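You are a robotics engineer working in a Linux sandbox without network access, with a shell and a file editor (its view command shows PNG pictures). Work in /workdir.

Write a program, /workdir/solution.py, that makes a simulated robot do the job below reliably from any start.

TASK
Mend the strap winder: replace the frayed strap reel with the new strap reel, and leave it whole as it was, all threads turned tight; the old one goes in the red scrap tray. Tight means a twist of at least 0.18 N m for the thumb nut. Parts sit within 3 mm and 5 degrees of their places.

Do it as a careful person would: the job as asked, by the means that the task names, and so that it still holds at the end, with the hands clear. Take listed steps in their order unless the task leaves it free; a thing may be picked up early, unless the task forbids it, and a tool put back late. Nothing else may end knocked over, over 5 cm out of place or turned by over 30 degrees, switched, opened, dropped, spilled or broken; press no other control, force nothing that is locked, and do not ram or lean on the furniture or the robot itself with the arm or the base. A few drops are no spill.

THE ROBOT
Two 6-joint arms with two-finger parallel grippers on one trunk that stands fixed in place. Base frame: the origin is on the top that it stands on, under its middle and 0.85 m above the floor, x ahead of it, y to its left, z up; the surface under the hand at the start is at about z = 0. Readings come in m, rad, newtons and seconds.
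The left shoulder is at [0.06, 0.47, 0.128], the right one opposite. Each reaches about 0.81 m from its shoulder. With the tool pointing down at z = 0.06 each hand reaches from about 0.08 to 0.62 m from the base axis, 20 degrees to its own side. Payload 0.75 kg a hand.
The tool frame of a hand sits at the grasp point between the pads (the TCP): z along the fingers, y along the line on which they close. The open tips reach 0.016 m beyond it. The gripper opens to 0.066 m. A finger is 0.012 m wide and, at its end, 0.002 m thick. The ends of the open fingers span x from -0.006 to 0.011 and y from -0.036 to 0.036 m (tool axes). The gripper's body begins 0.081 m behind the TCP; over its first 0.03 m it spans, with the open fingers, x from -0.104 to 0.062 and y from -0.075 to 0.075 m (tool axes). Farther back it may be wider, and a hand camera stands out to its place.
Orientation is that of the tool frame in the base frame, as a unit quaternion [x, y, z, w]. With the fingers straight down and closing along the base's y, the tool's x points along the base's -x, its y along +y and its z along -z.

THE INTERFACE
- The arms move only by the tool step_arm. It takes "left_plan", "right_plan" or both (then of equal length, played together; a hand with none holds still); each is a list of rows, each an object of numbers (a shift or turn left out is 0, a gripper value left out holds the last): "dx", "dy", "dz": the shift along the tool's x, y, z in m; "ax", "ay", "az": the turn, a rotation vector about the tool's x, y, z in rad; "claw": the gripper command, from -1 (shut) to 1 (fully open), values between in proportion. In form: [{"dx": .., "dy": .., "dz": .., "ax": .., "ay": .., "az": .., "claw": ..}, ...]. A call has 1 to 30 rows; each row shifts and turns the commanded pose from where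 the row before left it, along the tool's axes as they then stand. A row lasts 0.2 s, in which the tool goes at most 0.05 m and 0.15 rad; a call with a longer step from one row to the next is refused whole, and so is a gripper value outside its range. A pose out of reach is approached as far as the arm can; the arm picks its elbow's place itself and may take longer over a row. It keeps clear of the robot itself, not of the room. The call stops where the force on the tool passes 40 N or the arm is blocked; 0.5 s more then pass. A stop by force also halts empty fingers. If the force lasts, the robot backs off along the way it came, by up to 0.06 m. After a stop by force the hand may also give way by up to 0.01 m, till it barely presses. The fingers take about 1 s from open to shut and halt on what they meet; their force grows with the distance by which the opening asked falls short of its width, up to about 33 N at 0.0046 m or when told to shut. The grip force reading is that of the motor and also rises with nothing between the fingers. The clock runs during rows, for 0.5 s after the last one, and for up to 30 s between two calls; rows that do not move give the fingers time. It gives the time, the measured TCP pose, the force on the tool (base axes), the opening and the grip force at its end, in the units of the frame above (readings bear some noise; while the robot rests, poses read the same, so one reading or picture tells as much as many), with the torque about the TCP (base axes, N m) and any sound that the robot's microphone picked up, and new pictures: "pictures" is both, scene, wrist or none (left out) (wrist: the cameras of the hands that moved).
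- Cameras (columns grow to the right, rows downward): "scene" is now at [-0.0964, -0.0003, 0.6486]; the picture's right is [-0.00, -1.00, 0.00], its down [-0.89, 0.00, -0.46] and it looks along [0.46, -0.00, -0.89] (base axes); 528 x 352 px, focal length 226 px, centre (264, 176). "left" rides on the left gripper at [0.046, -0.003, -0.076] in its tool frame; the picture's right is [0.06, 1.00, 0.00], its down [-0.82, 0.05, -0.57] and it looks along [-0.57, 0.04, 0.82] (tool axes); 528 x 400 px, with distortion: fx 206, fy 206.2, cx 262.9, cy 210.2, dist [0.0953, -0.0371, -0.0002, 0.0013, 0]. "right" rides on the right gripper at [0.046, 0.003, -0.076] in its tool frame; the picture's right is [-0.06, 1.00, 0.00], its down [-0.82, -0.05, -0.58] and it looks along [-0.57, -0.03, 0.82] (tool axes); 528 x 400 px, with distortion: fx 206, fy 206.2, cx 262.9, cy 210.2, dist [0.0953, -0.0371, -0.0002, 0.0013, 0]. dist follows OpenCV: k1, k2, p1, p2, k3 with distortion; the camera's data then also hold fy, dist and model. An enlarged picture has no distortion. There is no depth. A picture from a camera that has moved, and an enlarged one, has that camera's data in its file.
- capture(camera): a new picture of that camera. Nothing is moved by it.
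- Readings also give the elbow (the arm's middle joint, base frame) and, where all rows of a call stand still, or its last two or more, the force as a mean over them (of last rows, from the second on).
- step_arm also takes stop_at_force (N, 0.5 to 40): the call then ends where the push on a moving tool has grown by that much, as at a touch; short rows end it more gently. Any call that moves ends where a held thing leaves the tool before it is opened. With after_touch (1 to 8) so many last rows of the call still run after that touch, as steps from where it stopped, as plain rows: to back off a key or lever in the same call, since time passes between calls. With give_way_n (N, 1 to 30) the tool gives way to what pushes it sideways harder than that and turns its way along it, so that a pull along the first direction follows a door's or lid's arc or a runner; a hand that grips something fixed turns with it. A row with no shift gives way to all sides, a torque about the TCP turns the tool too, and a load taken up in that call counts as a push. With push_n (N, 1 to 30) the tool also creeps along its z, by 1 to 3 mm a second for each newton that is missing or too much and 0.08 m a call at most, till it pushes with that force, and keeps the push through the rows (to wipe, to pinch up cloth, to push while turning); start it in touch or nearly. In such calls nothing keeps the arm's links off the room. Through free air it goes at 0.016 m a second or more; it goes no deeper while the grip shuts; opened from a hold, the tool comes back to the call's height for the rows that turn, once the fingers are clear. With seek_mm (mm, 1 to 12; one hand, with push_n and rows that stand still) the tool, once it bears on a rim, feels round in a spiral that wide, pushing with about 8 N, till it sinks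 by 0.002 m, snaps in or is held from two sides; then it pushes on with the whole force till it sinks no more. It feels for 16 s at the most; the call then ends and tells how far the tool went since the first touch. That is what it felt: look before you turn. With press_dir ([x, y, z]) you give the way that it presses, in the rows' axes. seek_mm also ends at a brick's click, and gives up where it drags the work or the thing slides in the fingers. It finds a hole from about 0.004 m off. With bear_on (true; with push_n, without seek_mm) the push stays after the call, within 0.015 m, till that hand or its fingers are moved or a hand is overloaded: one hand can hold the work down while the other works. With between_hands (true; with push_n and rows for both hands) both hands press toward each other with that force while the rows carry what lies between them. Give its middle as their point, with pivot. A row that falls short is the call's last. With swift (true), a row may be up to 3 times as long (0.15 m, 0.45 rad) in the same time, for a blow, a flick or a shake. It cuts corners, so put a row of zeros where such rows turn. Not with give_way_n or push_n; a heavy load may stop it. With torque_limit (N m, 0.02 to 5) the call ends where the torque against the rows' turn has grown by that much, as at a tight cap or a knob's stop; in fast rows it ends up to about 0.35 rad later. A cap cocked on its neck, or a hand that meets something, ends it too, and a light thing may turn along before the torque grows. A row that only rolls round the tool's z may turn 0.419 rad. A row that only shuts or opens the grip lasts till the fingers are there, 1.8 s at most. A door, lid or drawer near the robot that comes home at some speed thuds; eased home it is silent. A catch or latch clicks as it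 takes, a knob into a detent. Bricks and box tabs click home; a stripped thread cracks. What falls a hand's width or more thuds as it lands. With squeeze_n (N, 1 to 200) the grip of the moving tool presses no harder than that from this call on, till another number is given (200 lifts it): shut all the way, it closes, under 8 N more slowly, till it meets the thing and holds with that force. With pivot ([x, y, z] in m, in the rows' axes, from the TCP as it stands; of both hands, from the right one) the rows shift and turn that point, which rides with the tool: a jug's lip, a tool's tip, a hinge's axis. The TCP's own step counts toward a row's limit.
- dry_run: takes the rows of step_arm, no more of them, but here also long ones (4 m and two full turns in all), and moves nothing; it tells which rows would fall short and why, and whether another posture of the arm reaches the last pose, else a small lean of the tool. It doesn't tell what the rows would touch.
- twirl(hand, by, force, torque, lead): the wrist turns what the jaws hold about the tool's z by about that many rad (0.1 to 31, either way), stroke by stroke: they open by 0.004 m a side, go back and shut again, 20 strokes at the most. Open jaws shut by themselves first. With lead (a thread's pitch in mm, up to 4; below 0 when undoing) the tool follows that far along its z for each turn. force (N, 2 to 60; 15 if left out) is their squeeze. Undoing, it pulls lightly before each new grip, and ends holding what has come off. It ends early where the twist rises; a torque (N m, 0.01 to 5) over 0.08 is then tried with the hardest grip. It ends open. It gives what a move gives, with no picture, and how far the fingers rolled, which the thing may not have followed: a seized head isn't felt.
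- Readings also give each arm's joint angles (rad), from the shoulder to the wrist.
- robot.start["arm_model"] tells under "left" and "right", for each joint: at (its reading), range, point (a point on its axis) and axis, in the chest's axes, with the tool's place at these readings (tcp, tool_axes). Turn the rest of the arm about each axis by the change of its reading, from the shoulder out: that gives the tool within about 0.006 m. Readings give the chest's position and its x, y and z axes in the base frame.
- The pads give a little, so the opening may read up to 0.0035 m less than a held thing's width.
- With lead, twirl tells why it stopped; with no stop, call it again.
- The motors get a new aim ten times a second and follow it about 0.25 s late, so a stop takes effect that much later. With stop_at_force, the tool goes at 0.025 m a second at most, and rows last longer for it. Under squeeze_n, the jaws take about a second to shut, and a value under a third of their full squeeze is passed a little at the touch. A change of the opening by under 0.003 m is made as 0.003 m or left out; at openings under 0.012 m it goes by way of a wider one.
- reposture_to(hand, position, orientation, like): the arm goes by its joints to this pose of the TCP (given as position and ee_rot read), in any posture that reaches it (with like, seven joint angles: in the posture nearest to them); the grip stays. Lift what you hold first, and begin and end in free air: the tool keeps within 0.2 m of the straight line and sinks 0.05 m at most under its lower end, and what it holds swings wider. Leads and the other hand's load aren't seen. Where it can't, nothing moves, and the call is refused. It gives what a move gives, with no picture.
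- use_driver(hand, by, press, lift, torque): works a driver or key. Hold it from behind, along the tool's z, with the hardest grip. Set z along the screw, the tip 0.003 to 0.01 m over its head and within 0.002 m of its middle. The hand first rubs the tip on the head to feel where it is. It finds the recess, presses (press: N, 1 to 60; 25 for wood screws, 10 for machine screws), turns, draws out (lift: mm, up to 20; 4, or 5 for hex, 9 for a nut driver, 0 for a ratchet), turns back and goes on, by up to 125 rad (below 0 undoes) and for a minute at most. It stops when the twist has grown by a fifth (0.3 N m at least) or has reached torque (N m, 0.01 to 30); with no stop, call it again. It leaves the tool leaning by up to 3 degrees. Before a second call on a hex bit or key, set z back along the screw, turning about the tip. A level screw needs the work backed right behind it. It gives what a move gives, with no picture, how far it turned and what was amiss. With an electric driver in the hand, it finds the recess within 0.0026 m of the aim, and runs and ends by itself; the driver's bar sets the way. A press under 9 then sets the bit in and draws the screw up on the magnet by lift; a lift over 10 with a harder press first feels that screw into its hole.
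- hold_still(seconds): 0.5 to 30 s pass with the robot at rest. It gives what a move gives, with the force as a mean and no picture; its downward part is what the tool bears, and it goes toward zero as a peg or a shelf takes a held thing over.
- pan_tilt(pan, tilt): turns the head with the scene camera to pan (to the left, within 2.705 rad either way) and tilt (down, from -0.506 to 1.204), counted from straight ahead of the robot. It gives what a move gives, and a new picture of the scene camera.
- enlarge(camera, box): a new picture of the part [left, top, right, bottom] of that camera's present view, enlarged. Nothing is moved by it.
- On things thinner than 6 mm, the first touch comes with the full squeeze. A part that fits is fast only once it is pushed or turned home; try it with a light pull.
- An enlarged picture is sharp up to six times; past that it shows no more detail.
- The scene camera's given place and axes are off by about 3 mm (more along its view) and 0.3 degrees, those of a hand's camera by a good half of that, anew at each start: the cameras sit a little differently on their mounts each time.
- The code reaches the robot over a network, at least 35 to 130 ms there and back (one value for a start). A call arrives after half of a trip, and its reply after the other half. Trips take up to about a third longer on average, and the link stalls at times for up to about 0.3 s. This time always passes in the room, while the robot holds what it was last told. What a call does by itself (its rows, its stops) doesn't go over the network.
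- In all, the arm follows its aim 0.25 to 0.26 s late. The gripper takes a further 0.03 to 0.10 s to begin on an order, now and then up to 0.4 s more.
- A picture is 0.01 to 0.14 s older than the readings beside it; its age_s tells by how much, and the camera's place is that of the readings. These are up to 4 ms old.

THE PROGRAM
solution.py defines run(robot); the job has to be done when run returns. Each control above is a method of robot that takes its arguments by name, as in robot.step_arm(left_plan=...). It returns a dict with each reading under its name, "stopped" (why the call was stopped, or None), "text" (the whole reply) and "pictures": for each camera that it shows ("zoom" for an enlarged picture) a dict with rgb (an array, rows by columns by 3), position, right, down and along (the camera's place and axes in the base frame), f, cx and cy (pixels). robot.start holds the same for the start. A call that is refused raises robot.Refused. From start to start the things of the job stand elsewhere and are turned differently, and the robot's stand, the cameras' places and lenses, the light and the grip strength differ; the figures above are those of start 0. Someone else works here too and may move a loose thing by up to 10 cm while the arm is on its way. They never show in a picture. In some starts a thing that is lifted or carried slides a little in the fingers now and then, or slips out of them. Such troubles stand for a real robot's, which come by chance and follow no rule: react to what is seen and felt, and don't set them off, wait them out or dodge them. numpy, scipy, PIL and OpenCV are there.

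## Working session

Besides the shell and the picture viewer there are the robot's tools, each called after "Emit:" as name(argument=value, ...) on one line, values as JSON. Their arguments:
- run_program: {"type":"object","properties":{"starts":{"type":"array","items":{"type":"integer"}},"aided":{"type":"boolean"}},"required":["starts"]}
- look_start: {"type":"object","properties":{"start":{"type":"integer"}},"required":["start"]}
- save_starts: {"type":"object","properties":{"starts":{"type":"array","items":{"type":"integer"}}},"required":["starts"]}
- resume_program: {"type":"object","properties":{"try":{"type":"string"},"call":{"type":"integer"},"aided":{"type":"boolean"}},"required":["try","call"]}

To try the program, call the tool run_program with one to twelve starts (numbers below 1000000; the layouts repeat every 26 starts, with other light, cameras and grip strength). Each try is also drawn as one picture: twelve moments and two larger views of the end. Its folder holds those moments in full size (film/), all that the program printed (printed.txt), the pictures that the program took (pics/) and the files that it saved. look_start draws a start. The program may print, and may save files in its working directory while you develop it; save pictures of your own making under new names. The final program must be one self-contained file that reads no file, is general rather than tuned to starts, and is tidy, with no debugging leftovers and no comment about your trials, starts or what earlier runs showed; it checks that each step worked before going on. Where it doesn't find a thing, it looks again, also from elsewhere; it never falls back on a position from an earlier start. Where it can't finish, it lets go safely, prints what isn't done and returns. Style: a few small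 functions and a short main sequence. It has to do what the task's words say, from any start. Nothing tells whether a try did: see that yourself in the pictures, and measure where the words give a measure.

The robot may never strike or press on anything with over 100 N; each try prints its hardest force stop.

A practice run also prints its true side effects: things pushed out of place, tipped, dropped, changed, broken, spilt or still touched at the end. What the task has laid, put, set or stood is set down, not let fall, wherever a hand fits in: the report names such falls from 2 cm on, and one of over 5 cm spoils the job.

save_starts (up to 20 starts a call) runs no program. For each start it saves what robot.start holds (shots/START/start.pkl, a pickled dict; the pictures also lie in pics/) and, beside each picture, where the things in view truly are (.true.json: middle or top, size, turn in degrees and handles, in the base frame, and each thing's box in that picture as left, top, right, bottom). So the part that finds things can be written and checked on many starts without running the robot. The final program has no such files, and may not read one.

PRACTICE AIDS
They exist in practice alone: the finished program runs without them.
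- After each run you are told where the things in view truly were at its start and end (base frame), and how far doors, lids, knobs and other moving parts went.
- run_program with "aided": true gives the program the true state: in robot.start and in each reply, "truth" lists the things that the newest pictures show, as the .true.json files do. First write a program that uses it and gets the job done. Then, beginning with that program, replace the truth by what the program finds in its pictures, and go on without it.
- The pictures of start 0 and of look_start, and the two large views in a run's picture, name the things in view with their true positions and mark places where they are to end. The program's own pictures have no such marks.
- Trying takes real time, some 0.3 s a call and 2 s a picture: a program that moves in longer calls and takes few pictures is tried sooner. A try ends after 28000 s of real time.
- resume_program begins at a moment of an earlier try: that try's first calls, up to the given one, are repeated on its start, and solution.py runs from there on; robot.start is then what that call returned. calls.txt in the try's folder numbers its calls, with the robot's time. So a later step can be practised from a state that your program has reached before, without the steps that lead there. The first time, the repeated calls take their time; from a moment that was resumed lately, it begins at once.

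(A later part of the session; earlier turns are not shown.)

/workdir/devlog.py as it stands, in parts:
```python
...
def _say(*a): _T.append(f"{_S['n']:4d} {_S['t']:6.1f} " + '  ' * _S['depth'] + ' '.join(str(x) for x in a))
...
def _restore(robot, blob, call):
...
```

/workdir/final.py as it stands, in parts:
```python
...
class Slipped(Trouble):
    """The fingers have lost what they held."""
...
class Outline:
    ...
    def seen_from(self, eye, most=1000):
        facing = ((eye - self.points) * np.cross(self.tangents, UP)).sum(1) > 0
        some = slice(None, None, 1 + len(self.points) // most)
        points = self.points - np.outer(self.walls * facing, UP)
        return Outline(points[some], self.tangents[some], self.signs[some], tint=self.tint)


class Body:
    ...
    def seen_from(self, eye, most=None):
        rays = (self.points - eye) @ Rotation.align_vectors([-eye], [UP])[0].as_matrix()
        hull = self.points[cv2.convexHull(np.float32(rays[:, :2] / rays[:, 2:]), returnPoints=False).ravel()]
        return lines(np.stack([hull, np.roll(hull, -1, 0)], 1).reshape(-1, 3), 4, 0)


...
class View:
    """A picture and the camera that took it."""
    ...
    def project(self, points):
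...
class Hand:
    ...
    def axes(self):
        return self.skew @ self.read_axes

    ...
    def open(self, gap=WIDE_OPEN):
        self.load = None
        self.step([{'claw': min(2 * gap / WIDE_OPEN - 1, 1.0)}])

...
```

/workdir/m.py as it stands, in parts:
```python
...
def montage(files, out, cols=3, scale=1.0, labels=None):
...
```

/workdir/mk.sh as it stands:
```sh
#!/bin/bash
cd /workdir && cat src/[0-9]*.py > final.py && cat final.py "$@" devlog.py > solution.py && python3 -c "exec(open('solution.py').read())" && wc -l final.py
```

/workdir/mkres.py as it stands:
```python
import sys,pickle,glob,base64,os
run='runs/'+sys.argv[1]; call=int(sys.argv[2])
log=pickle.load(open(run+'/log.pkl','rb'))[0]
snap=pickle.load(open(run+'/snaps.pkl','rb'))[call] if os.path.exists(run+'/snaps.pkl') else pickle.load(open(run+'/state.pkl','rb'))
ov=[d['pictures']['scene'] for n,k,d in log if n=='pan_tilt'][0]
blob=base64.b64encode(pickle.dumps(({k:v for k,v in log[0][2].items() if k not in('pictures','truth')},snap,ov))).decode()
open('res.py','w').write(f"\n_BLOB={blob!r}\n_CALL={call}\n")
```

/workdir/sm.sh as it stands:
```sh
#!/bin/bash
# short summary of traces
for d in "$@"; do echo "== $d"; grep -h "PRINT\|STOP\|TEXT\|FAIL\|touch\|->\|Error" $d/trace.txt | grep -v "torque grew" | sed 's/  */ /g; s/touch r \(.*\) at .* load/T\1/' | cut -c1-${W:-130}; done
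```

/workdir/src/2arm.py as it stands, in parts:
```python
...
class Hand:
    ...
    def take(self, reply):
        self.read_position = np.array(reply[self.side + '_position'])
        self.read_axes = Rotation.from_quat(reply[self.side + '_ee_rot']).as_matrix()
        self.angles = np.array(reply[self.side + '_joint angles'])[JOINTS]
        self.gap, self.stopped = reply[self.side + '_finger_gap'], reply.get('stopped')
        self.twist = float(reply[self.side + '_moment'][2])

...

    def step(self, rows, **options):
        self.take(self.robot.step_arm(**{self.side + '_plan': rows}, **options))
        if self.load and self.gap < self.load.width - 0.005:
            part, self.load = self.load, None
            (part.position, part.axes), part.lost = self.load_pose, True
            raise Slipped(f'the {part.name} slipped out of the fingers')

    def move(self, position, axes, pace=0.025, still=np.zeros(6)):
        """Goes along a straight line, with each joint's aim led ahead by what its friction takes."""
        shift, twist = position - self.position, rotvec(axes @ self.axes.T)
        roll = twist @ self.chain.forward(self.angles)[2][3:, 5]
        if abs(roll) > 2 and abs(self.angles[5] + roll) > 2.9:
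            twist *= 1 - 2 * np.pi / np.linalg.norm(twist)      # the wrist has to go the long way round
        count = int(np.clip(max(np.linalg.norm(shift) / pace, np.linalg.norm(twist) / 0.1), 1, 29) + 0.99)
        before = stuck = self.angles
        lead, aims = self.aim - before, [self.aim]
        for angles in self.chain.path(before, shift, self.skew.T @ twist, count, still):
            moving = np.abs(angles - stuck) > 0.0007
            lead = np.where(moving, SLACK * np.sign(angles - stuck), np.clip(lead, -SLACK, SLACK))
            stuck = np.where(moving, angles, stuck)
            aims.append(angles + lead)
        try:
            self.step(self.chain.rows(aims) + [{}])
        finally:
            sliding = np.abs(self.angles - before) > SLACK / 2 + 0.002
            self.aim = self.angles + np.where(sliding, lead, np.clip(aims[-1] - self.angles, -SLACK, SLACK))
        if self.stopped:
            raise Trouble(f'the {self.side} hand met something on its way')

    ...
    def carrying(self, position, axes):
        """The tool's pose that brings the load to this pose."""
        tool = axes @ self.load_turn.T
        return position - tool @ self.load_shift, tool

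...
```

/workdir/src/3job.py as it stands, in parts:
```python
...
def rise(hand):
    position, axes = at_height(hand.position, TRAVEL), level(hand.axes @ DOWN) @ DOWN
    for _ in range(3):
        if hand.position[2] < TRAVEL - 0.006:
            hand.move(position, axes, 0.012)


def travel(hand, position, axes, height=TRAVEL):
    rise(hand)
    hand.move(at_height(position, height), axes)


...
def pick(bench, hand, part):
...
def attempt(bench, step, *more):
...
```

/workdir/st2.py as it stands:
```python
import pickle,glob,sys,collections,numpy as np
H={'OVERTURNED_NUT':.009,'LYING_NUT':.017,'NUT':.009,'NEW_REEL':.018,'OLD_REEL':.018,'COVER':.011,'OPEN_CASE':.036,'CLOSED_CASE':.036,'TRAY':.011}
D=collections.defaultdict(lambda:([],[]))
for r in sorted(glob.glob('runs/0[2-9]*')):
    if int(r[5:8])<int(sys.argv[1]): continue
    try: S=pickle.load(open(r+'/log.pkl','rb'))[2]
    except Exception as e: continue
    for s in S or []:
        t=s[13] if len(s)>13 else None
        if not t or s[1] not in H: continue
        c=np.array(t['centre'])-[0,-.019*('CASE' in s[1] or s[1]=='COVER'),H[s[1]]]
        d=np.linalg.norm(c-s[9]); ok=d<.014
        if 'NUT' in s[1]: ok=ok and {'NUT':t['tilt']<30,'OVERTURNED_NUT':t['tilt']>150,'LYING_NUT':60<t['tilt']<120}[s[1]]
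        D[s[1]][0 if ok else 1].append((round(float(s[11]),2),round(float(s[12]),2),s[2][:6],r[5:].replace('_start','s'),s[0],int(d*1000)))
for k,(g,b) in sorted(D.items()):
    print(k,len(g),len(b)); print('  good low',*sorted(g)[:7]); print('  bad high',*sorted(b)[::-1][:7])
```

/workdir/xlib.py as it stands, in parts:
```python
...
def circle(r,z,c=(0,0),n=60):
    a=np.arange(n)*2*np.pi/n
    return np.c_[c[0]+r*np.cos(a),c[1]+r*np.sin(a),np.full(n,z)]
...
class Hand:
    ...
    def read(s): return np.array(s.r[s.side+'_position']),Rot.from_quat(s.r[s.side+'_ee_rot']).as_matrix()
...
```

Emit:
run_program(starts=[29,31,36,37], aided=true)

```text
start 29: the program ran to its end; ended at 490 s after 274 calls; force stops 0; side effects: none; picture: runs/024_start29/film.png
truly, at the start (base frame, m): new strap reel middle [0.333, -0.198, 0.027], turned -43.0 degrees; winder cover middle [0.363, -0.03, 0.056], turned -90.0 degrees; thumb nut middle [0.363, -0.011, 0.076], turned -90.0 degrees; red scrap tray top [0.395, 0.17, 0.013], turned -90.0 degrees; stain spray trigger middle [0.503, 0.153, 0.183], turned to -0.0 degrees (shut 0.0, open 18.0); scrap tray middle [0.395, 0.17, 0.02], turned -90.0 degrees; winder case middle [0.363, -0.03, 0.045], turned -90.0 degrees; winder board middle [0.333, -0.03, 0.012], turned -90.0 degrees; stain spray middle [0.535, 0.158, 0.118], turned -170.0 degrees; rechargeable battery middle [0.498, -0.16, 0.025], turned -90.0 degrees; rechargeable battery middle [0.498, -0.22, 0.025], turned -90.0 degrees; rechargeable battery middle [0.51, -0.13, 0.025], turned -90.0 degrees; rechargeable battery middle [0.51, -0.19, 0.025], turned -90.0 degrees; grater drum middle [0.38, -0.43, 0.135], turned to 0.0 degrees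 (shut 0.0, open 360.0); soap flaker crank middle [0.293, -0.43, 0.098], turned to 0.0 degrees (shut 0.0, open 360.0); sprayer pump handle middle [0.63, 0.02, 0.241], slid to 0.0 (shut 0.0, open 0.09)
truly, at the end (base frame, m): new strap reel middle [0.362, -0.012, 0.031], turned -38.0 degrees; winder cover middle [0.362, -0.031, 0.056], turned -90.0 degrees; thumb nut middle [0.362, -0.012, 0.076], turned 32.0 degrees; frayed strap reel middle [0.396, 0.171, 0.031], turned -81.0 degrees; red scrap tray top [0.395, 0.17, 0.013], turned -90.0 degrees; soap flaker crank middle [0.293, -0.43, 0.098], turned to 0.0 degrees (shut 0.0, open 360.0); grater drum middle [0.38, -0.43, 0.135], turned to 0.0 degrees (shut 0.0, open 360.0); flake drawer middle [0.371, -0.43, 0.027], slid to 0.0 (shut 0.0, open 0.08); scrubbing brush middle [0.27, 0.57, 0.019], turned -70.0 degrees; strap winder leaflet middle [0.474, 0.478, 0.133], turned -90.0 degrees; scrap tray middle [0.395, 0.17, 0.02], turned -90.0 degrees; stain spray trigger middle [0.503, 0.153, 0.183], turned to -0.0 degrees (shut 0.0, open 18.0); rechargeable battery middle [0.498, -0.22, 0.025], turned -90.0 degrees; rechargeable battery middle [0.51, -0.19, 0.025], turned -90.0 degrees; rechargeable battery middle [0.498, -0.16, 0.025], turned -90.0 degrees; winder case middle [0.362, -0.031, 0.045], turned -90.0 degrees
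truly, parts that move: stain spray trigger turns from 0 (shut) to 18 (open) degrees: -0 at the start, -0 to -0 on the way, -0 at the end; grater drum turns from 0 (shut) to 360 (open) degrees: 0 at the start, 0 to 0 on the way, 0 at the end; soap flaker crank turns from 0 (shut) to 360 (open) degrees: 0 at the start, 0 to 0 on the way, 0 at the end; sprayer pump handle slides from 0 (shut) to 90 (open) mm: 0 at the start, 0 to 0 on the way, 0 at the end; sprayer trigger button slides from 0 (shut) to 4 (open) mm: -0 at the start, -0 to -0 on the way, -0 at the end; flake drawer slides from 0 (shut) to 80 (open) mm: 0 at the start, 0 to 0 on the way, 0 at the end; first charger contact slides from 0 (shut) to 4 (open) mm: -0 at the start, -0 to -0 on the way, -0 at the end; charger lid turns from 0 (shut) to 100 (open) degrees: -0 at the start, -0 to -0 on the way, -0 at the end
The winder is mended.

start 31: the program ran to its end; ended at 497 s after 293 calls; force stops 0; side effects: none; picture: runs/024_start31/film.png
truly, at the start (base frame, m): new strap reel middle [0.342, -0.277, 0.027], turned 136.0 degrees; winder cover middle [0.363, -0.03, 0.056], turned -90.0 degrees; thumb nut middle [0.363, -0.011, 0.076], turned -90.0 degrees; red scrap tray top [0.395, 0.17, 0.013], turned -90.0 degrees; stain spray trigger middle [0.503, 0.153, 0.183], turned to -0.0 degrees (shut 0.0, open 18.0); grater drum middle [0.38, -0.43, 0.135], turned to 0.0 degrees (shut 0.0, open 360.0); rechargeable battery middle [0.498, -0.22, 0.025], turned -90.0 degrees; rechargeable battery middle [0.498, -0.16, 0.025], turned -90.0 degrees; rechargeable battery middle [0.51, -0.19, 0.025], turned -90.0 degrees; rechargeable battery middle [0.51, -0.13, 0.025],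 turned -90.0 degrees; soap flaker crank middle [0.293, -0.43, 0.098], turned to 0.0 degrees (shut 0.0, open 360.0); scrap tray middle [0.395, 0.17, 0.02], turned -90.0 degrees; winder case middle [0.363, -0.03, 0.045], turned -90.0 degrees; stain spray middle [0.535, 0.158, 0.118], turned -170.0 degrees; winder board middle [0.333, -0.03, 0.012], turned -90.0 degrees; sprayer pump handle middle [0.63, 0.02, 0.241], slid to 0.0 (shut 0.0, open 0.09)
truly, at the end (base frame, m): new strap reel middle [0.363, -0.012, 0.031], turned 50.0 degrees; winder cover middle [0.362, -0.031, 0.056], turned -90.0 degrees; thumb nut middle [0.362, -0.012, 0.076], turned 81.0 degrees; frayed strap reel middle [0.397, 0.172, 0.031], turned -88.0 degrees; red scrap tray top [0.395, 0.17, 0.013], turned -90.0 degrees; soap flaker crank middle [0.293, -0.43, 0.098], turned to 0.0 degrees (shut 0.0, open 360.0); grater drum middle [0.38, -0.43, 0.135], turned to 0.0 degrees (shut 0.0, open 360.0); flake drawer middle [0.371, -0.43, 0.027], slid to 0.0 (shut 0.0, open 0.08); scrubbing brush middle [0.27, 0.57, 0.019], turned -70.0 degrees; strap winder leaflet middle [0.474, 0.478, 0.133], turned -90.0 degrees; scrap tray middle [0.395, 0.17, 0.02], turned -90.0 degrees; stain spray trigger middle [0.503, 0.153, 0.183], turned to -0.0 degrees (shut 0.0, open 18.0); rechargeable battery middle [0.498, -0.22, 0.025], turned -90.0 degrees; rechargeable battery middle [0.51, -0.19, 0.025], turned -90.0 degrees; rechargeable battery middle [0.498, -0.16, 0.025], turned -90.0 degrees; stain spray middle [0.535, 0.158, 0.118], turned -170.0 degrees
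truly, parts that move: stain spray trigger turns from 0 (shut) to 18 (open) degrees: -0 at the start, -0 to -0 on the way, -0 at the end; grater drum turns from 0 (shut) to 360 (open) degrees: 0 at the start, 0 to 0 on the way, 0 at the end; soap flaker crank turns from 0 (shut) to 360 (open) degrees: 0 at the start, 0 to 0 on the way, 0 at the end; sprayer pump handle slides from 0 (shut) to 90 (open) mm: 0 at the start, 0 to 0 on the way, 0 at the end; flake drawer slides from 0 (shut) to 80 (open) mm: 0 at the start, 0 to 0 on the way, 0 at the end; sprayer trigger button slides from 0 (shut) to 4 (open) mm: -0 at the start, -0 to -0 on the way, -0 at the end; charger lid turns from 0 (shut) to 100 (open) degrees: -0 at the start, -0 to -0 on the way, -0 at the end; first charger contact slides from 0 (shut) to 4 (open) mm: -0 at the start, -0 to -0 on the way, -0 at the end
Trying again: the new reel slipped out of the fingers.
The winder is mended.

start 36: the program ran to its end; ended at 489 s after 288 calls; force stops 0; side effects: none; picture: runs/024_start36/film.png
truly, at the start (base frame, m): new strap reel middle [0.417, -0.234, 0.027], turned 111.0 degrees; winder cover middle [0.363, -0.03, 0.056], turned -90.0 degrees; thumb nut middle [0.363, -0.011, 0.076], turned -90.0 degrees; red scrap tray top [0.395, 0.17, 0.013], turned -90.0 degrees; stain spray trigger middle [0.503, 0.153, 0.183], turned to -0.0 degrees (shut 0.0, open 18.0); scrap tray middle [0.395, 0.17, 0.02], turned -90.0 degrees; winder case middle [0.363, -0.03, 0.045], turned -90.0 degrees; stain spray middle [0.535, 0.158, 0.118], turned -170.0 degrees; winder board middle [0.333, -0.03, 0.012], turned -90.0 degrees; sprayer pump handle middle [0.63, 0.02, 0.241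], slid to 0.0 (shut 0.0, open 0.09); grater drum middle [0.38, -0.43, 0.135], turned to 0.0 degrees (shut 0.0, open 360.0); rechargeable battery middle [0.498, -0.16, 0.025], turned -90.0 degrees; soap flaker crank middle [0.293, -0.43, 0.098], turned to 0.0 degrees (shut 0.0, open 360.0); rechargeable battery middle [0.498, -0.22, 0.025], turned -90.0 degrees; rechargeable battery middle [0.51, -0.19, 0.025], turned -90.0 degrees; rechargeable battery middle [0.51, -0.13, 0.025], turned -90.0 degrees
truly, at the end (base frame, m): new strap reel middle [0.362, -0.01, 0.031], turned 111.0 degrees; winder cover middle [0.362, -0.03, 0.056], turned -90.0 degrees; thumb nut middle [0.363, -0.011, 0.076], turned -88.0 degrees; frayed strap reel middle [0.396, 0.168, 0.031], turned -88.0 degrees; red scrap tray top [0.395, 0.17, 0.013], turned -90.0 degrees; soap flaker crank middle [0.293, -0.43, 0.098], turned to 0.0 degrees (shut 0.0, open 360.0); grater drum middle [0.38, -0.43, 0.135], turned to 0.0 degrees (shut 0.0, open 360.0); flake drawer middle [0.371, -0.43, 0.027], slid to 0.0 (shut 0.0, open 0.08); scrubbing brush middle [0.27, 0.57, 0.019], turned -70.0 degrees; strap winder leaflet middle [0.474, 0.478, 0.133], turned -90.0 degrees; scrap tray middle [0.395, 0.17, 0.02], turned -90.0 degrees; stain spray trigger middle [0.503, 0.153, 0.183], turned to -0.0 degrees (shut 0.0, open 18.0); rechargeable battery middle [0.498, -0.22, 0.025], turned -90.0 degrees; rechargeable battery middle [0.51, -0.19, 0.025], turned -90.0 degrees; rechargeable battery middle [0.498, -0.16, 0.025], turned -90.0 degrees; stain spray middle [0.535, 0.158, 0.118], turned -170.0 degrees
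truly, parts that move: stain spray trigger turns from 0 (shut) to 18 (open) degrees: -0 at the start, -0 to -0 on the way, -0 at the end; sprayer pump handle slides from 0 (shut) to 90 (open) mm: 0 at the start, 0 to 0 on the way, 0 at the end; grater drum turns from 0 (shut) to 360 (open) degrees: 0 at the start, 0 to 0 on the way, 0 at the end; soap flaker crank turns from 0 (shut) to 360 (open) degrees: 0 at the start, 0 to 0 on the way, 0 at the end; sprayer trigger button slides from 0 (shut) to 4 (open) mm: -0 at the start, -0 to -0 on the way, -0 at the end; flake drawer slides from 0 (shut) to 80 (open) mm: 0 at the start, 0 to 0 on the way, 0 at the end; charger lid turns from 0 (shut) to 100 (open) degrees: -0 at the start, -0 to -0 on the way, -0 at the end; first charger contact slides from 0 (shut) to 4 (open) mm: -0 at the start, -0 to -0 on the way, -0 at the end
Trying again: the cover slipped out of the fingers.
The winder is mended.

start 37: the program ran to its end; ended at 484 s after 284 calls; force stops 0; side effects: none; picture: runs/024_start37/film.png
truly, at the start (base frame, m): new strap reel middle [0.352, -0.299, 0.027], turned -165.0 degrees; winder cover middle [0.363, -0.03, 0.056], turned -90.0 degrees; thumb nut middle [0.363, -0.011, 0.076], turned -90.0 degrees; red scrap tray top [0.395, 0.17, 0.013], turned -90.0 degrees; stain spray trigger middle [0.503, 0.153, 0.183], turned to -0.0 degrees (shut 0.0, open 18.0); winder case middle [0.363, -0.03, 0.045], turned -90.0 degrees; scrap tray middle [0.395, 0.17, 0.02], turned -90.0 degrees; winder board middle [0.333, -0.03, 0.012], turned -90.0 degrees; stain spray middle [0.535, 0.158, 0.118], turned -170.0 degrees; soap flaker crank middle [0.293, -0.43, 0.098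], turned to 0.0 degrees (shut 0.0, open 360.0); sprayer pump handle middle [0.63, 0.02, 0.241], slid to 0.0 (shut 0.0, open 0.09); sprayer trigger button middle [0.63, -0.038, 0.21], slid to -0.0 (shut 0.0, open 0.004); rechargeable battery middle [0.498, -0.22, 0.025], turned -90.0 degrees; rechargeable battery middle [0.498, -0.16, 0.025], turned -90.0 degrees; rechargeable battery middle [0.51, -0.19, 0.025], turned -90.0 degrees; pressure sprayer middle [0.63, 0.013, 0.105], turned 90.0 degrees
truly, at the end (base frame, m): new strap reel middle [0.363, -0.012, 0.031], turned 106.0 degrees; winder cover middle [0.363, -0.031, 0.056], turned -91.0 degrees; thumb nut middle [0.363, -0.012, 0.076], turned 47.0 degrees; frayed strap reel middle [0.395, 0.167, 0.031], turned -84.0 degrees; red scrap tray top [0.395, 0.17, 0.013], turned -90.0 degrees; soap flaker crank middle [0.293, -0.43, 0.098], turned to 0.0 degrees (shut 0.0, open 360.0); grater drum middle [0.38, -0.43, 0.135], turned to 0.0 degrees (shut 0.0, open 360.0); flake drawer middle [0.371, -0.43, 0.027], slid to 0.0 (shut 0.0, open 0.08); scrubbing brush middle [0.27, 0.57, 0.019], turned -70.0 degrees; strap winder leaflet middle [0.474, 0.478, 0.133], turned -90.0 degrees; scrap tray middle [0.395, 0.17, 0.02], turned -90.0 degrees; stain spray trigger middle [0.503, 0.153, 0.183], turned to -0.0 degrees (shut 0.0, open 18.0); rechargeable battery middle [0.498, -0.22, 0.025], turned -90.0 degrees; rechargeable battery middle [0.51, -0.19, 0.025], turned -90.0 degrees; rechargeable battery middle [0.498, -0.16, 0.025], turned -90.0 degrees; winder case middle [0.363, -0.031, 0.045], turned -91.0 degrees
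truly, parts that move: stain spray trigger turns from 0 (shut) to 18 (open) degrees: -0 at the start, -0 to -0 on the way, -0 at the end; soap flaker crank turns from 0 (shut) to 360 (open) degrees: 0 at the start, 0 to 0 on the way, 0 at the end; sprayer pump handle slides from 0 (shut) to 90 (open) mm: 0 at the start, 0 to 0 on the way, 0 at the end; sprayer trigger button slides from 0 (shut) to 4 (open) mm: -0 at the start, -0 to -0 on the way, -0 at the end; flake drawer slides from 0 (shut) to 80 (open) mm: 0 at the start, 0 to 0 on the way, 0 at the end; charger lid turns from 0 (shut) to 100 (open) degrees: -0 at the start, -0 to -0 on the way, -0 at the end; first charger contact slides from 0 (shut) to 4 (open) mm: -0 at the start, -0 to -0 on the way, -0 at the end; fourth charger contact slides from 0 (shut) to 4 (open) mm: -0 at the start, -0 to -0 on the way, -0 at the end
The winder is mended.
```

```bash
cd /workdir && for s in 31 36; do n=$(grep -n "PRINT Trying" runs/024_start$s/trace.txt | head -1 | cut -d: -f1); sed -n "$((n-5)),$((n+24))p" runs/024_start$s/trace.txt | cut -c1-190; echo; done
```

```text
 145  242.4   fit  right
 145  242.4     slip_over_stud  right
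 145  242.4       carry right [363.6  -7.7  80.5] 
 146  244.1         STOP stopped in row 6 (right hand): the held thing left the tool; the commanded pose is now the measured one
 146  244.1         mv r [ 344.2 -268.9  137. ] err [  0.2  -1.6 -29.2] [-0.   0.6 -0. ] F [-0.1  0.6 -1.5] gap 0.0
 146  244.1   PRINT Trying again: the new reel slipped out of the fingers.
 146  244.1   pick  right new reel
 146  244.1     find_fallen  right new reel
 148  247.0       mv r [ 344.7 -271.   137. ] err [-1.8 -1.5 -6.3] [-0.6  1.2 -0.1] F [ 0.  -0.4 -1.9] gap 0.066
 149  248.0       mv r [ 344.7 -271.   137. ] err [ 1.7 -0.6  1.3] [-0.1 -0.5 -0.2] F [ 0.  -0.3 -0.7] gap 0.066
 150  249.3       mv r [ 342.9 -273.   200. ] err [-2.6 -1.  -1. ] [-0.2  0.4  0.1] F [-0.8  0.2 -1.1] gap 0.066
 151  249.3       see find_fallen NEW_REEL q1.00 s1.00 at [ 340.8 -271.9   11.5] d [ -2.    1.1 -28.5] rot [ 0.7  0.9 -0. ] true [ 343. -279.    9.] y136.0 t0 
 152  252.0     mv r [ 340.8 -271.9  137. ] err [ 2.1  0.5 -1.4] [ 0.2 -0.2  0.1] F [0.4 0.8 1. ] gap 0.066
 153  252.0     see sight NEW_REEL q1.00 s1.00 at [ 341.9 -272.2   11.1] d [ 1.1 -0.3 -0.4] rot [ 0.3 -0.  -0. ] true [ 343. -279.    9.] y136.0 t0 
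 155  254.8     mv r [ 342.8 -270.8   75.2] err [0.3 0.9 1. ] [-0.4  0.2 -0.2] F [-0.4  0.5  1.4] gap 0.053
 156  254.8     see sight NEW_REEL q0.99 s0.89 at [ 342.9 -272.4   10.6] d [ 1.  -0.2 -0.5] rot [-0.2  0.1  0. ] true [ 343. -279.    9.] y136.0 t0 
 157  256.9     mv r [ 343.6 -270.5   50.6] err [ 0.2  0.2 -1.5] [ 0.5 -0.1 -0.1] F [ 0.6 -0.4  2.1] gap 0.053
 158  258.0     shut 0.0314 29.3 Mz -0.04 at [ 343.8 -271.    48.6]
 158  258.0   fit  right
 158  258.0     slip_over_stud  right
 158  258.0       carry right [363.6  -7.7  80.5] 
 159  260.4         mv r [ 343.8 -271.   137. ] err [-1.6 -1.5 -0.3] [-0.2  0.4 -0.1] F [-0.3 -0.3 -3.5] gap 0.0314
 160  264.4         mv r [365.5  -8.  137. ] err [ 0.4  1.6 -4.7] [-0.9 -0.4  0.5] F [-4.7 -6.6 -3.8] gap 0.0312
 161  264.4         see inspect NEW_REEL q0.97 s0.68 at [364.5  -7.7  92.4] d [ 0.3 -0.9 -1.9] rot [-0.1  0.  -0. ] true [363. -11.  92.] y51.0 t1 
 162  266.1       mv r [365.2  -7.2 150.3] err [-0.1  0.8 -0.2] [-0.6  0.4 -0.1] F [-3.8 -5.6 -3.7] gap 0.0312
 163  267.6       mv r [365.2  -7.2 138.2] err [ 1.7 -0.6 -6.1] [-0.2 -0.1 -0.1] F [ 5.2  7.5 -0.8] gap 0.0312
 164  268.8       mv r [365.2  -7.2 126.3] err [ 0.2 -0.5  1.3] [ 0.   0.3 -0.2] F [ 5.3  8.  -1. ] gap 0.0312
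 165  268.8       see inspect NEW_REEL q0.97 s0.70 at [363.   -8.   87.8] d [-0.5  0.2 -0.1] rot [ 0.1 -0.1 -0. ] true [362. -12.  88.] y50.0 t0 
 166  272.1       touch r (0.0,) at [365.5  -8.   94.4] load [363.2  -8.2  54.5] F [ 4.9  7.2 -1.5]
 166  272.1     lower right [363.6  -7.7  13. ]  0.0

 174  280.0       carry right [361.6 -11.6  80.5] 
 175  282.6         mv r [ 225.  -119.6  137. ] err [-0.9 -3.7 -2.3] [-0.6 -0.1 -0.3] F [ 0.6 -0.9 -3. ] gap 0.0432
 176  284.5         STOP stopped in row 3 (right hand): the held thing left the tool; the commanded pose is now the measured one
 176  284.5         TEXT ['heard: thud']
 176  284.5         mv r [363.7 -11.5 137. ] err [-101.7  -77.7   -1.5] [-0.2 -0.1  0.6] F [ 0.5 -0.1 -0.9] gap 0.0
 176  284.5   PRINT Trying again: the cover slipped out of the fingers.
 176  284.5   pick  right cover
 176  284.5     find_fallen  right cover
 178  287.4       mv r [259.9 -89.4 200. ] err [-0.6 -1.2  1.3] [-0.3 -0.1  0.1] F [ 0.   0.3 -1. ] gap 0.066
 179  287.4       see find_fallen COVER q0.99 s0.81 at [ 222.5 -121.4    9.4] d [-37.4 -32.  -30.6] rot [-0.4  0.3  0.8] true [ 226. -120.    9.] y-89.0 t0 
 180  297.8     mv r [ 222.5 -121.4  137. ] err [-2.6  1.1  0.9] [ 0.   0.1 -0.2] F [2.  4.  0.8] gap 0.066
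 181  297.8     see sight COVER q1.00 s0.93 at [ 221.7 -120.1    8.8] d [-0.7  1.3 -0.6] rot [-0.  -0.2 -1. ] true [ 226. -120.    9.] y-89.0 t0 
 183  301.0     mv r [ 224.4 -119.7   61.3] err [ 2.3 -0.4 -0.2] [0.5 0.  0.1] F [-1.1  0.3  1.8] gap 0.066
 184  301.0     see sight COVER q1.00 s0.76 at [ 223.2 -118.6    8.8] d [ 1.4  1.5 -0. ] rot [-0.1 -0.3 -0.7] true [ 226. -120.    9.] y-89.0 t0 
 185  302.8     mv r [ 225.6 -118.3   37.3] err [ 0.1  0.1 -1.4] [-0.2 -0.1  0.1] F [0.7 0.1 1. ] gap 0.066
 186  304.5     shut 0.0432 30.4 Mz 0.07 at [ 225.5 -118.2   35.6]
 186  304.5   fit  right
 186  304.5     slip_over_stud  right
 186  304.5       carry right [361.6 -11.6  80.5] 
 187  307.1         mv r [ 225.5 -118.2  137. ] err [-1.1 -0.7 -2.2] [-0.5  0.2 -0.1] F [-0.5  1.  -2.3] gap 0.0432
 188  309.5         mv r [363.9 -11.4 137. ] err [-1.3  1.2  1.4] [ 0.1  0.1 -0.2] F [-5.5 -6.7 -2.7] gap 0.0432
 189  309.5         see inspect COVER q1.00 s0.64 at [360.6 -10.7 110.8] d [ 0.4 -0.4 -0.8] rot [-0.1 -0.1 -0.4] true [361.  -9. 111.] y-91.0 t0 
 190  310.8       mv r [363.5 -11.1 138.1] err [-1.   0.2 -1.1] [-0.2  0.1  0.3] F [ 0.1 -0.1  0.6] gap 0.0432
 191  312.6       mv r [363.5 -11.1 125. ] err [ 1.2 -0.  -8.6] [-0.8  0.4 -0.2] F [3.2 5.5 0.2] gap 0.0432
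 192  313.6       mv r [363.5 -11.1 114.1] err [ 0.2 -0.2  1.8] [-0.2  0.4 -0.1] F [4.5 7.1 0.5] gap 0.0432
 193  313.6       see inspect COVER q0.97 s0.65 at [361.6 -11.5  88.6] d [0.  0.4 0.3] rot [-0.1 -0.   0.1] true [362. -11.  89.] y-91.0 t0 
 194  316.9       touch r (0.0,) at [363.7 -11.   84.6] load [361.6 -11.1  57.3] F [4.7 6.  0.1]
 194  316.9     lower right [361.6 -11.6  45. ]  0.0
 195  318.5       mv r [363.5 -11.5  74.3] err [-0.  -0.7 -1.2] [0.1 0.1 0. ] F [ 4.1  7.1 -1. ] gap 0.0432
 196  321.4       touch r (0.0,) at [363.7 -11.8  72.5] load [361.9 -11.6  45.2] F [2.2 4.1 3.4]
```

```bash
cd /workdir && sed -i 's/round(s\[11\],2),round(s\[12\],2)/round(float(s[11]),2),round(float(s[12]),2)/' st2.py && python3 st2.py 24 | tr -d "',"; ./sm.sh runs/024_start29 | head -70
```

```text
CLOSED_CASE 32 0
  good low (0.92 0.82 align 024s36 10 11) (1.0 0.58 align 024s37 59 5) (1.0 0.59 align 024s31 211 3) (1.0 0.6 align 024s36 216 1) (1.0 0.64 align 024s29 54 1) (1.0 0.64 align 024s29 202 2) (1.0 0.64 align 024s31 57 4)
  bad high
COVER 35 0
  good low (0.96 0.73 sight 024s37 187 4) (0.96 0.75 sight 024s31 195 4) (0.96 0.76 sight 024s37 75 5) (0.96 0.78 sight 024s31 70 3) (0.96 0.79 sight 024s29 67 2) (0.96 0.79 sight 024s36 75 0) (0.97 0.65 inspec 024s36 193 0)
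  bad high
NEW_REEL 27 0
  good low (0.84 0.86 sight 024s37 166 5) (0.86 0.87 sight 024s31 174 3) (0.89 0.86 sight 024s36 166 1) (0.91 1.0 find 024s36 7 1) (0.92 0.87 sight 024s29 164 2) (0.92 1.0 find 024s29 7 1) (0.96 1.0 find 024s37 7 7)
  bad high
NUT 32 0
  good low (0.83 1.0 sight 024s31 198 7) (0.88 1.0 sight 024s36 202 3) (0.88 1.0 sight 024s36 205 3) (0.9 1.0 sight 024s29 190 3) (0.9 1.0 sight 024s37 190 5) (0.91 1.0 sight 024s36 284 1) (0.92 1.0 sight 024s29 270 2)
  bad high
OLD_REEL 28 0
  good low (0.81 0.88 sight 024s37 93 5) (0.84 1.0 sight 024s31 89 4) (0.85 1.0 sight 024s37 90 5) (0.86 1.0 sight 024s29 86 2) (0.87 0.88 sight 024s31 92 4) (0.88 0.87 sight 024s29 89 2) (0.89 0.69 inspec 024s37 99 5)
  bad high
OPEN_CASE 20 0
  good low (0.84 0.76 align 024s36 142 1) (0.88 0.76 align 024s29 137 2) (0.88 0.78 align 024s37 139 5) (0.89 0.8 align 024s36 93 0) (0.96 0.64 align 024s36 96 1) (0.96 0.75 align 024s37 137 5) (0.96 0.76 align 024s31 138 4)
  bad high
OVERTURNED_NUT 0 20
  good low
  bad high (0.67 1.0 sight 024s37 54 7) (0.67 1.0 sight 024s29 270 5) (0.66 1.0 sight 024s29 46 5) (0.65 1.0 sight 024s37 51 7) (0.64 1.0 sight 024s36 54 4) (0.64 1.0 sight 024s31 52 5) (0.64 1.0 sight 024s29 49 5)
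TRAY 20 0
  good low (0.75 1.0 find 024s29 8 5) (0.99 1.0 find 024s31 8 4) (1.0 0.44 sight 024s31 122 4) (1.0 0.44 sight 024s37 124 6) (1.0 0.46 sight 024s29 122 5) (1.0 0.46 sight 024s36 127 1) (1.0 0.75 align 024s29 105 13)
  bad high
== runs/024_start29
 49 100.2 see sight OVERTURNED_NUT q0.64 s1.00 at [364.5 -12. 78.4] d [-0.1 0.1 3.7] rot [-0.1 -3.9 -0.1] true [362. -12. 74.] y38
 63 122.7 T(0.0,) [ 248.6 -116.4 8.7] F [1.7 0.3 7.4]
 63 122.7 -> -0.3
 82 155.1 T(0.0,) [ 134.3 -121.8 1.2] F [-0.4 2.8 3.4]
 82 155.1 -> 1.2
 100 185.1 T(0.0,) [222.7 -1.2 9.3] F [-0.3 3.4 3.7]
 100 185.1 -> 0.3
 128 229.6 T(0.0,) [399.9 168.6 12.7] F [ 1.7 -2.4 2.5]
 128 229.6 -> 0.6
 156 269.3 T(0.0,) [363.7 -12.9 55.6] F [ 4.6 7.5 -1.2]
 161 279.0 T(0.0,) [364.6 -12.1 13.2] F [2.8 1.7 2.6]
 161 279.0 -> 0.2
 182 310.9 T(0.0,) [364.6 -11.8 57.4] F [ 4.6 4.2 -0.2]
 184 315.6 T(0.0,) [364.3 -11.6 44.9] F [3.7 4.2 6.8]
 184 315.6 -> -0.1
 190 323.0 see sight OVERTURNED_NUT q0.59 s1.00 at [ 245.6 -116.8 15.8] d [-3. -0.4 7.1] rot [-1.1 -0.6 8.4] true [ 246. -116. 9.]
 193 327.0 see sight OVERTURNED_NUT q0.61 s1.00 at [ 247. -117.2 13.3] d [ 1.2 -0.5 1.1] rot [-0.2 -3.8 -0.1] true [ 246. -116. 9.
 206 347.1 T(0.0,) [366.1 -9.8 79.8] F [2.6 3.8 4. ]
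 207 350.1 T(0.002,) [367.2 -10. 80. ] F [2.6 3.3 5.6]
 208 353.2 T(0.003,) [365.2 -10. 80.2] F [-1.8 -2.9 0.8]
 209 356.2 T(0.004,) [365.9 -12.2 74.3] F [-4.5 -7.6 6.8]
 268 479.5 -> 305.0
 274 490.0 PRINT The winder is mended.
```

```bash
cd /workdir && cat > raw.py <<'EOF'
import sys,pickle,cv2,numpy as np
exec(open('final.py').read())
np.set_printoptions(precision=1,suppress=True,linewidth=200)
_C={}
def load(run):
    if run not in _C: _C[run]=pickle.load(open('runs/'+run+'/log.pkl','rb'))
    return _C[run]
def getview(run,call,who=None):
    V=load(run)[3]; k=[k for k in V if k[0]==call and (who is None or k[1]==who)][0]; s=V[k]
    v=View.__new__(View); v.rgb=cv2.imdecode(np.frombuffer(s[0],np.uint8),1).astype(np.float32); v.position,v.axes,v.focal,v.centre,v.dist=s[1:6]
    v.clear=cv2.imdecode(np.frombuffer(s[6],np.uint8),0); v.smooth=gaussian_filter(v.rgb,(.7,.7,0)); return v
def draw(v,o=None,m=None,g=.7):
    im=(255*(v.rgb/255)**g).astype(np.uint8).copy()
    if o is not None:
        o=o.seen_from((v.position-m.position)@m.axes)
        for u in v.project(m.position+o.points@m.axes.T):
            if np.all(np.abs(u)<1e4): cv2.circle(im,(int(round(u[0]*16)),int(round(u[1]*16))),12,(255,0,255),-1,cv2.LINE_AA,4)
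    return im
if __name__=='__main__':
    from m import montage
    a=sys.argv[1:]; ims=[draw(getview(x.split(':')[0],int(x.split(':')[1]))) for x in a]
    montage(ims,'v/a.png',min(3,len(ims)),labels=['']*len(ims))
EOF
python3 raw.py 024_start36:179 024_start36:181 024_start36:184 024_start36:72 024_start36:93 024_start29:67
```

```text
Traceback (most recent call last):
  File "/workdir/raw.py", line 21, in <module>
    a=sys.argv[1:]; ims=[draw(getview(x.split(':')[0],int(x.split(':')[1]))) for x in a]
                              ~~~~~~~^^^^^^^^^^^^^^^^^^^^^^^^^^^^^^^^^^^^^^
  File "/workdir/raw.py", line 9, in getview
    V=load(run)[3]; k=[k for k in V if k[0]==call and (who is None or k[1]==who)][0]; s=V[k]
                      ~~~~~~~~~~~~~~~~~~~~~~~~~~~~~~~~~~~~~~~~~~~~~~~~~~~~~~~~~~~^^^
IndexError: list index out of range
```

View /workdir/v/a.png

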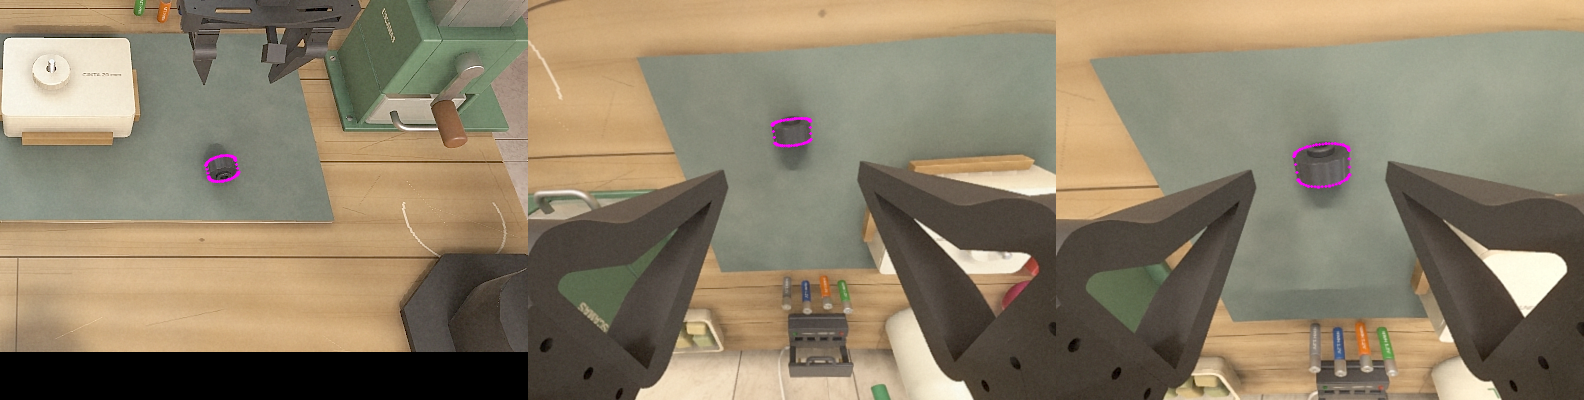

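```bash
cd /workdir && grep "see.*COVER\|see.*OPEN" runs/024_start36/trace.txt | cut -c1-60; python3 raw.py 024_start36:179 024_start36:181 024_start36:184 024_start36:75 024_start36:93 024_start36:193
```

```text
  75  130.5     see sight COVER q0.96 s0.79 at [362.  -12.1 
  78  133.5     see sight COVER q0.97 s0.74 at [361.7 -11.3 
  83  141.4       see inspect COVER q1.00 s0.66 at [ 221.7 -
  93  158.6     see align OPEN_CASE q0.89 s0.80 at [361.8 -1
  96  161.8     see align OPEN_CASE q0.96 s0.64 at [361.7 -1
 140  231.5     see align OPEN_CASE q1.00 s0.76 at [361.  -1
 142  232.9     see align OPEN_CASE q0.84 s0.76 at [361.5 -1
 166  268.0       see align OPEN_CASE q0.97 s0.64 at [361.8 
 169  272.7     see sight COVER q1.00 s0.90 at [ 221.7 -121.
 172  276.3     see sight COVER q1.00 s0.75 at [ 222.9 -119.
 179  287.4       see find_fallen COVER q0.99 s0.81 at [ 222
 181  297.8     see sight COVER q1.00 s0.93 at [ 221.7 -120.
 184  301.0     see sight COVER q1.00 s0.76 at [ 223.2 -118.
 189  309.5         see inspect COVER q1.00 s0.64 at [360.6 
 193  313.6       see inspect COVER q0.97 s0.65 at [361.6 -1
 199  323.8       see sight COVER q0.98 s0.75 at [361.7 -12.
```

View /workdir/v/a.png

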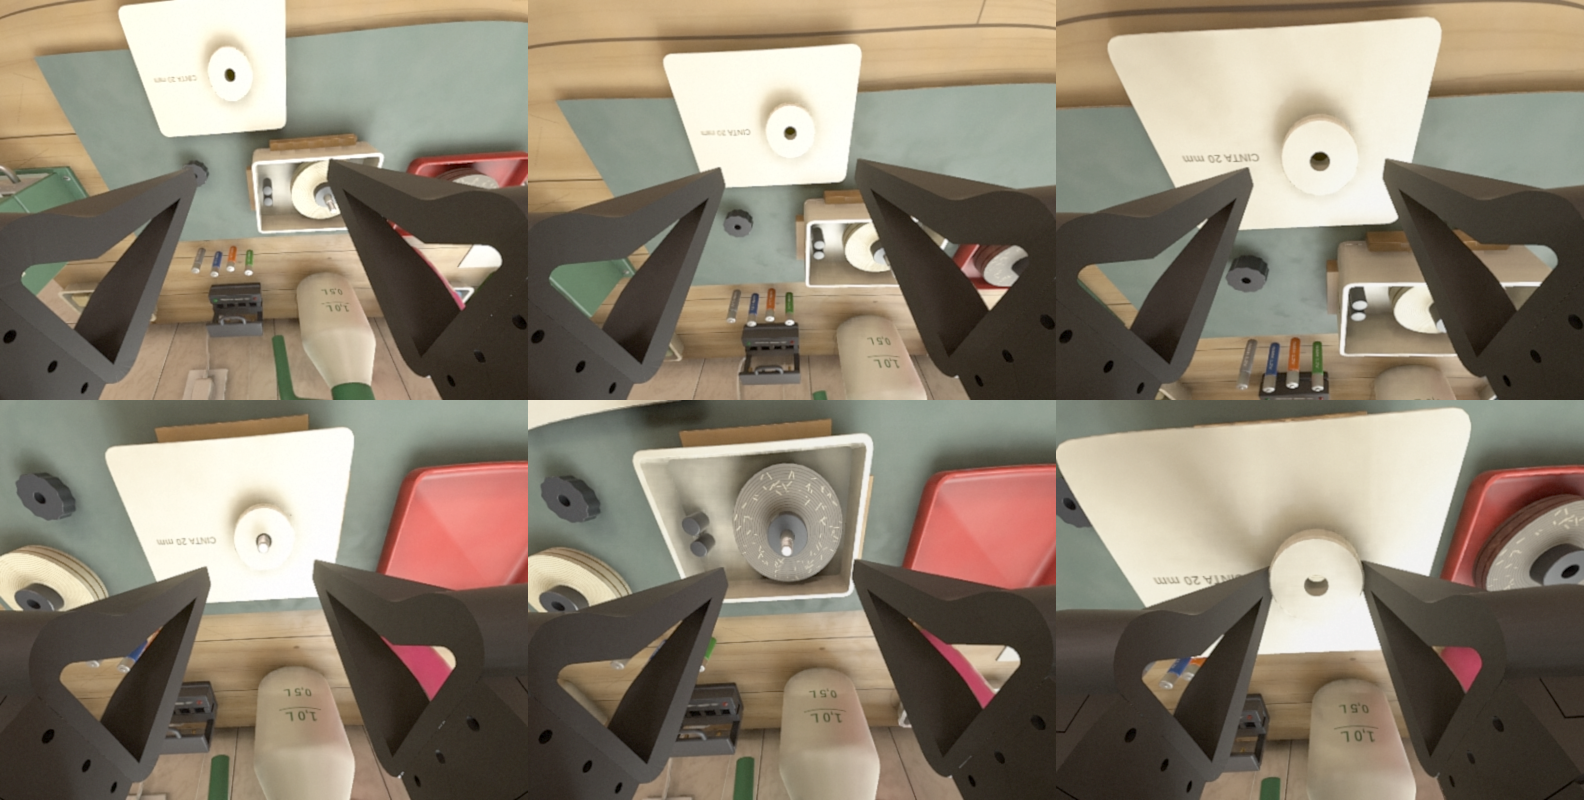

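```bash
cd /workdir && python3 - <<'EOF'
p='src/2arm.py'; s=open(p).read()
old=s[s.index("    def step(self, rows"):s.index("    def move(self")]
new='''    def step(self, rows, **options):
        before = self.position
        self.take(self.robot.step_arm(**{self.side + '_plan': rows}, **options))
        if self.load and self.gap < self.load.width - 0.005:
            part, self.load = self.load, None
            (position, part.axes), part.lost, way = self.load_pose, True, self.position - before
            part.position = position - way * 0.04 / max(np.linalg.norm(way), 0.04)     # the hand stops late
            raise Slipped(f'the {part.name} slipped out of the fingers')

'''
s=s.replace(old,new); open(p,'w').write(s)
EOF
cat > e15.py <<'EOF'
def _truth(robot,name):
    robot.capture(camera='scene'); t=_S['truth'].get(name); return t and (np.array(t['centre'])*1000, t['yaw'], t['tilt'])
def _drop(b,H,part,offset,name):
    pick(b,H,part); rise(H); p,_=H.load_pose
    travel(H,*H.carrying(p+np.r_[offset,0],b.winder.axes))
    try: H.step([{'claw':1.0}]); H.step([{'claw':-1.0}])
    except Slipped: pass
    b.robot.hold_still(seconds=1); _say('DROPPED',np.array(offset)*1000,_truth(b.robot,name))
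def run(robot):
    b=_restore(robot,_BLOB,_CALL); H=b.right; H.take(robot.start); H.aim=H.angles.copy()
    part=getattr(b,_PART); name={'cover':'winder cover','old_reel':'frayed strap reel','nut':'thumb nut'}[_PART]
    for off in _OFFS:
        _drop(b,H,part,off,name)
        ok=attempt(b,transfer,H,part,put_on_stud if _PART=='nut' else fit); _say('RESULT',ok,_truth(robot,name),_truth(robot,'winder case'))
        if not ok: break
EOF
grep -n "take_off_cover\|scrap_old_reel\|fit_and_t" runs/024_start29/trace.txt; python3 mkres.py 024_start29 65; echo "_PART='cover'; _OFFS=[(-.9*d,-.43*d) for d in (.006,.015,.03,.045,.06,.08,.1,.125)]" > sc.py; ./mk.sh res.py sc.py e15.py
```

```text
74:  65  127.0 take_off_cover 
99:  84  159.4 scrap_old_reel 
232: 187  318.7 fit_and_tighten_nut 
1085 final.py
```

Emit:
resume_program(try="024_start29", call=65, aided=true)

```text
start 29: the program ran to its end; ended at 433 s after 186 calls; force stops 0; side effects: none; picture: runs/025_start29/film.png
truly, at the start (base frame, m): new strap reel middle [0.333, -0.198, 0.027], turned -43.0 degrees; winder cover middle [0.363, -0.03, 0.056], turned -90.0 degrees; thumb nut middle [0.363, -0.011, 0.076], turned -90.0 degrees; red scrap tray top [0.395, 0.17, 0.013], turned -90.0 degrees; stain spray trigger middle [0.503, 0.153, 0.183], turned to -0.0 degrees (shut 0.0, open 18.0); scrap tray middle [0.395, 0.17, 0.02], turned -90.0 degrees; winder case middle [0.363, -0.03, 0.045], turned -90.0 degrees; winder board middle [0.333, -0.03, 0.012], turned -90.0 degrees; stain spray middle [0.535, 0.158, 0.118], turned -170.0 degrees; rechargeable battery middle [0.498, -0.16, 0.025], turned -90.0 degrees; rechargeable battery middle [0.498, -0.22, 0.025], turned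 -90.0 degrees; rechargeable battery middle [0.51, -0.13, 0.025], turned -90.0 degrees; rechargeable battery middle [0.51, -0.19, 0.025], turned -90.0 degrees; grater drum middle [0.38, -0.43, 0.135], turned to 0.0 degrees (shut 0.0, open 360.0); soap flaker crank middle [0.293, -0.43, 0.098], turned to 0.0 degrees (shut 0.0, open 360.0); sprayer pump handle middle [0.63, 0.02, 0.241], slid to 0.0 (shut 0.0, open 0.09)
truly, at the end (base frame, m): new strap reel middle [0.333, -0.198, 0.027], turned -43.0 degrees; winder cover middle [0.271, -0.044, 0.045], turned -83.0 degrees; thumb nut middle [0.241, -0.118, 0.019], turned 45.0 degrees; frayed strap reel middle [0.362, -0.012, 0.031], turned -90.0 degrees; red scrap tray top [0.395, 0.17, 0.013], turned -90.0 degrees; winder case middle [0.362, -0.031, 0.045], turned -90.0 degrees; winder board middle [0.333, -0.03, 0.012], turned -90.0 degrees; scrubbing brush middle [0.27, 0.57, 0.019], turned -70.0 degrees; rechargeable battery middle [0.498, -0.16, 0.025], turned -90.0 degrees; rechargeable battery middle [0.51, -0.13, 0.025], turned -90.0 degrees; strap winder leaflet middle [0.474, 0.478, 0.133], turned -90.0 degrees; sprayer trigger button middle [0.63, -0.038, 0.21], slid to -0.0 (shut 0.0, open 0.004); rechargeable battery middle [0.51, -0.19, 0.025], turned -90.0 degrees; rechargeable battery middle [0.498, -0.22, 0.025], turned -90.0 degrees; stain spray trigger middle [0.503, 0.153, 0.183], turned to -0.0 degrees (shut 0.0, open 18.0); scrap tray middle [0.395, 0.17, 0.02], turned -90.0 degrees
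truly, parts that move: stain spray trigger turns from 0 (shut) to 18 (open) degrees: -0 at the start, -0 to -0 on the way, -0 at the end; grater drum turns from 0 (shut) to 360 (open) degrees: 0 at the start, 0 to 0 on the way, 0 at the end; soap flaker crank turns from 0 (shut) to 360 (open) degrees: 0 at the start, 0 to 0 on the way, 0 at the end; sprayer pump handle slides from 0 (shut) to 90 (open) mm: 0 at the start, 0 to 0 on the way, 0 at the end; sprayer trigger button slides from 0 (shut) to 4 (open) mm: -0 at the start, -0 to -0 on the way, -0 at the end; flake drawer slides from 0 (shut) to 80 (open) mm: 0 at the start, 0 to 0 on the way, 0 at the end
Trying again: the cover was not found.
Trying again: the cover was not found.
Trying again: the cover was not found.
Trying again: the cover was not found.
Trying again: the cover was not found.
Trying again: the cover was not found.
Stopped: the cover could not be put in its place.
```

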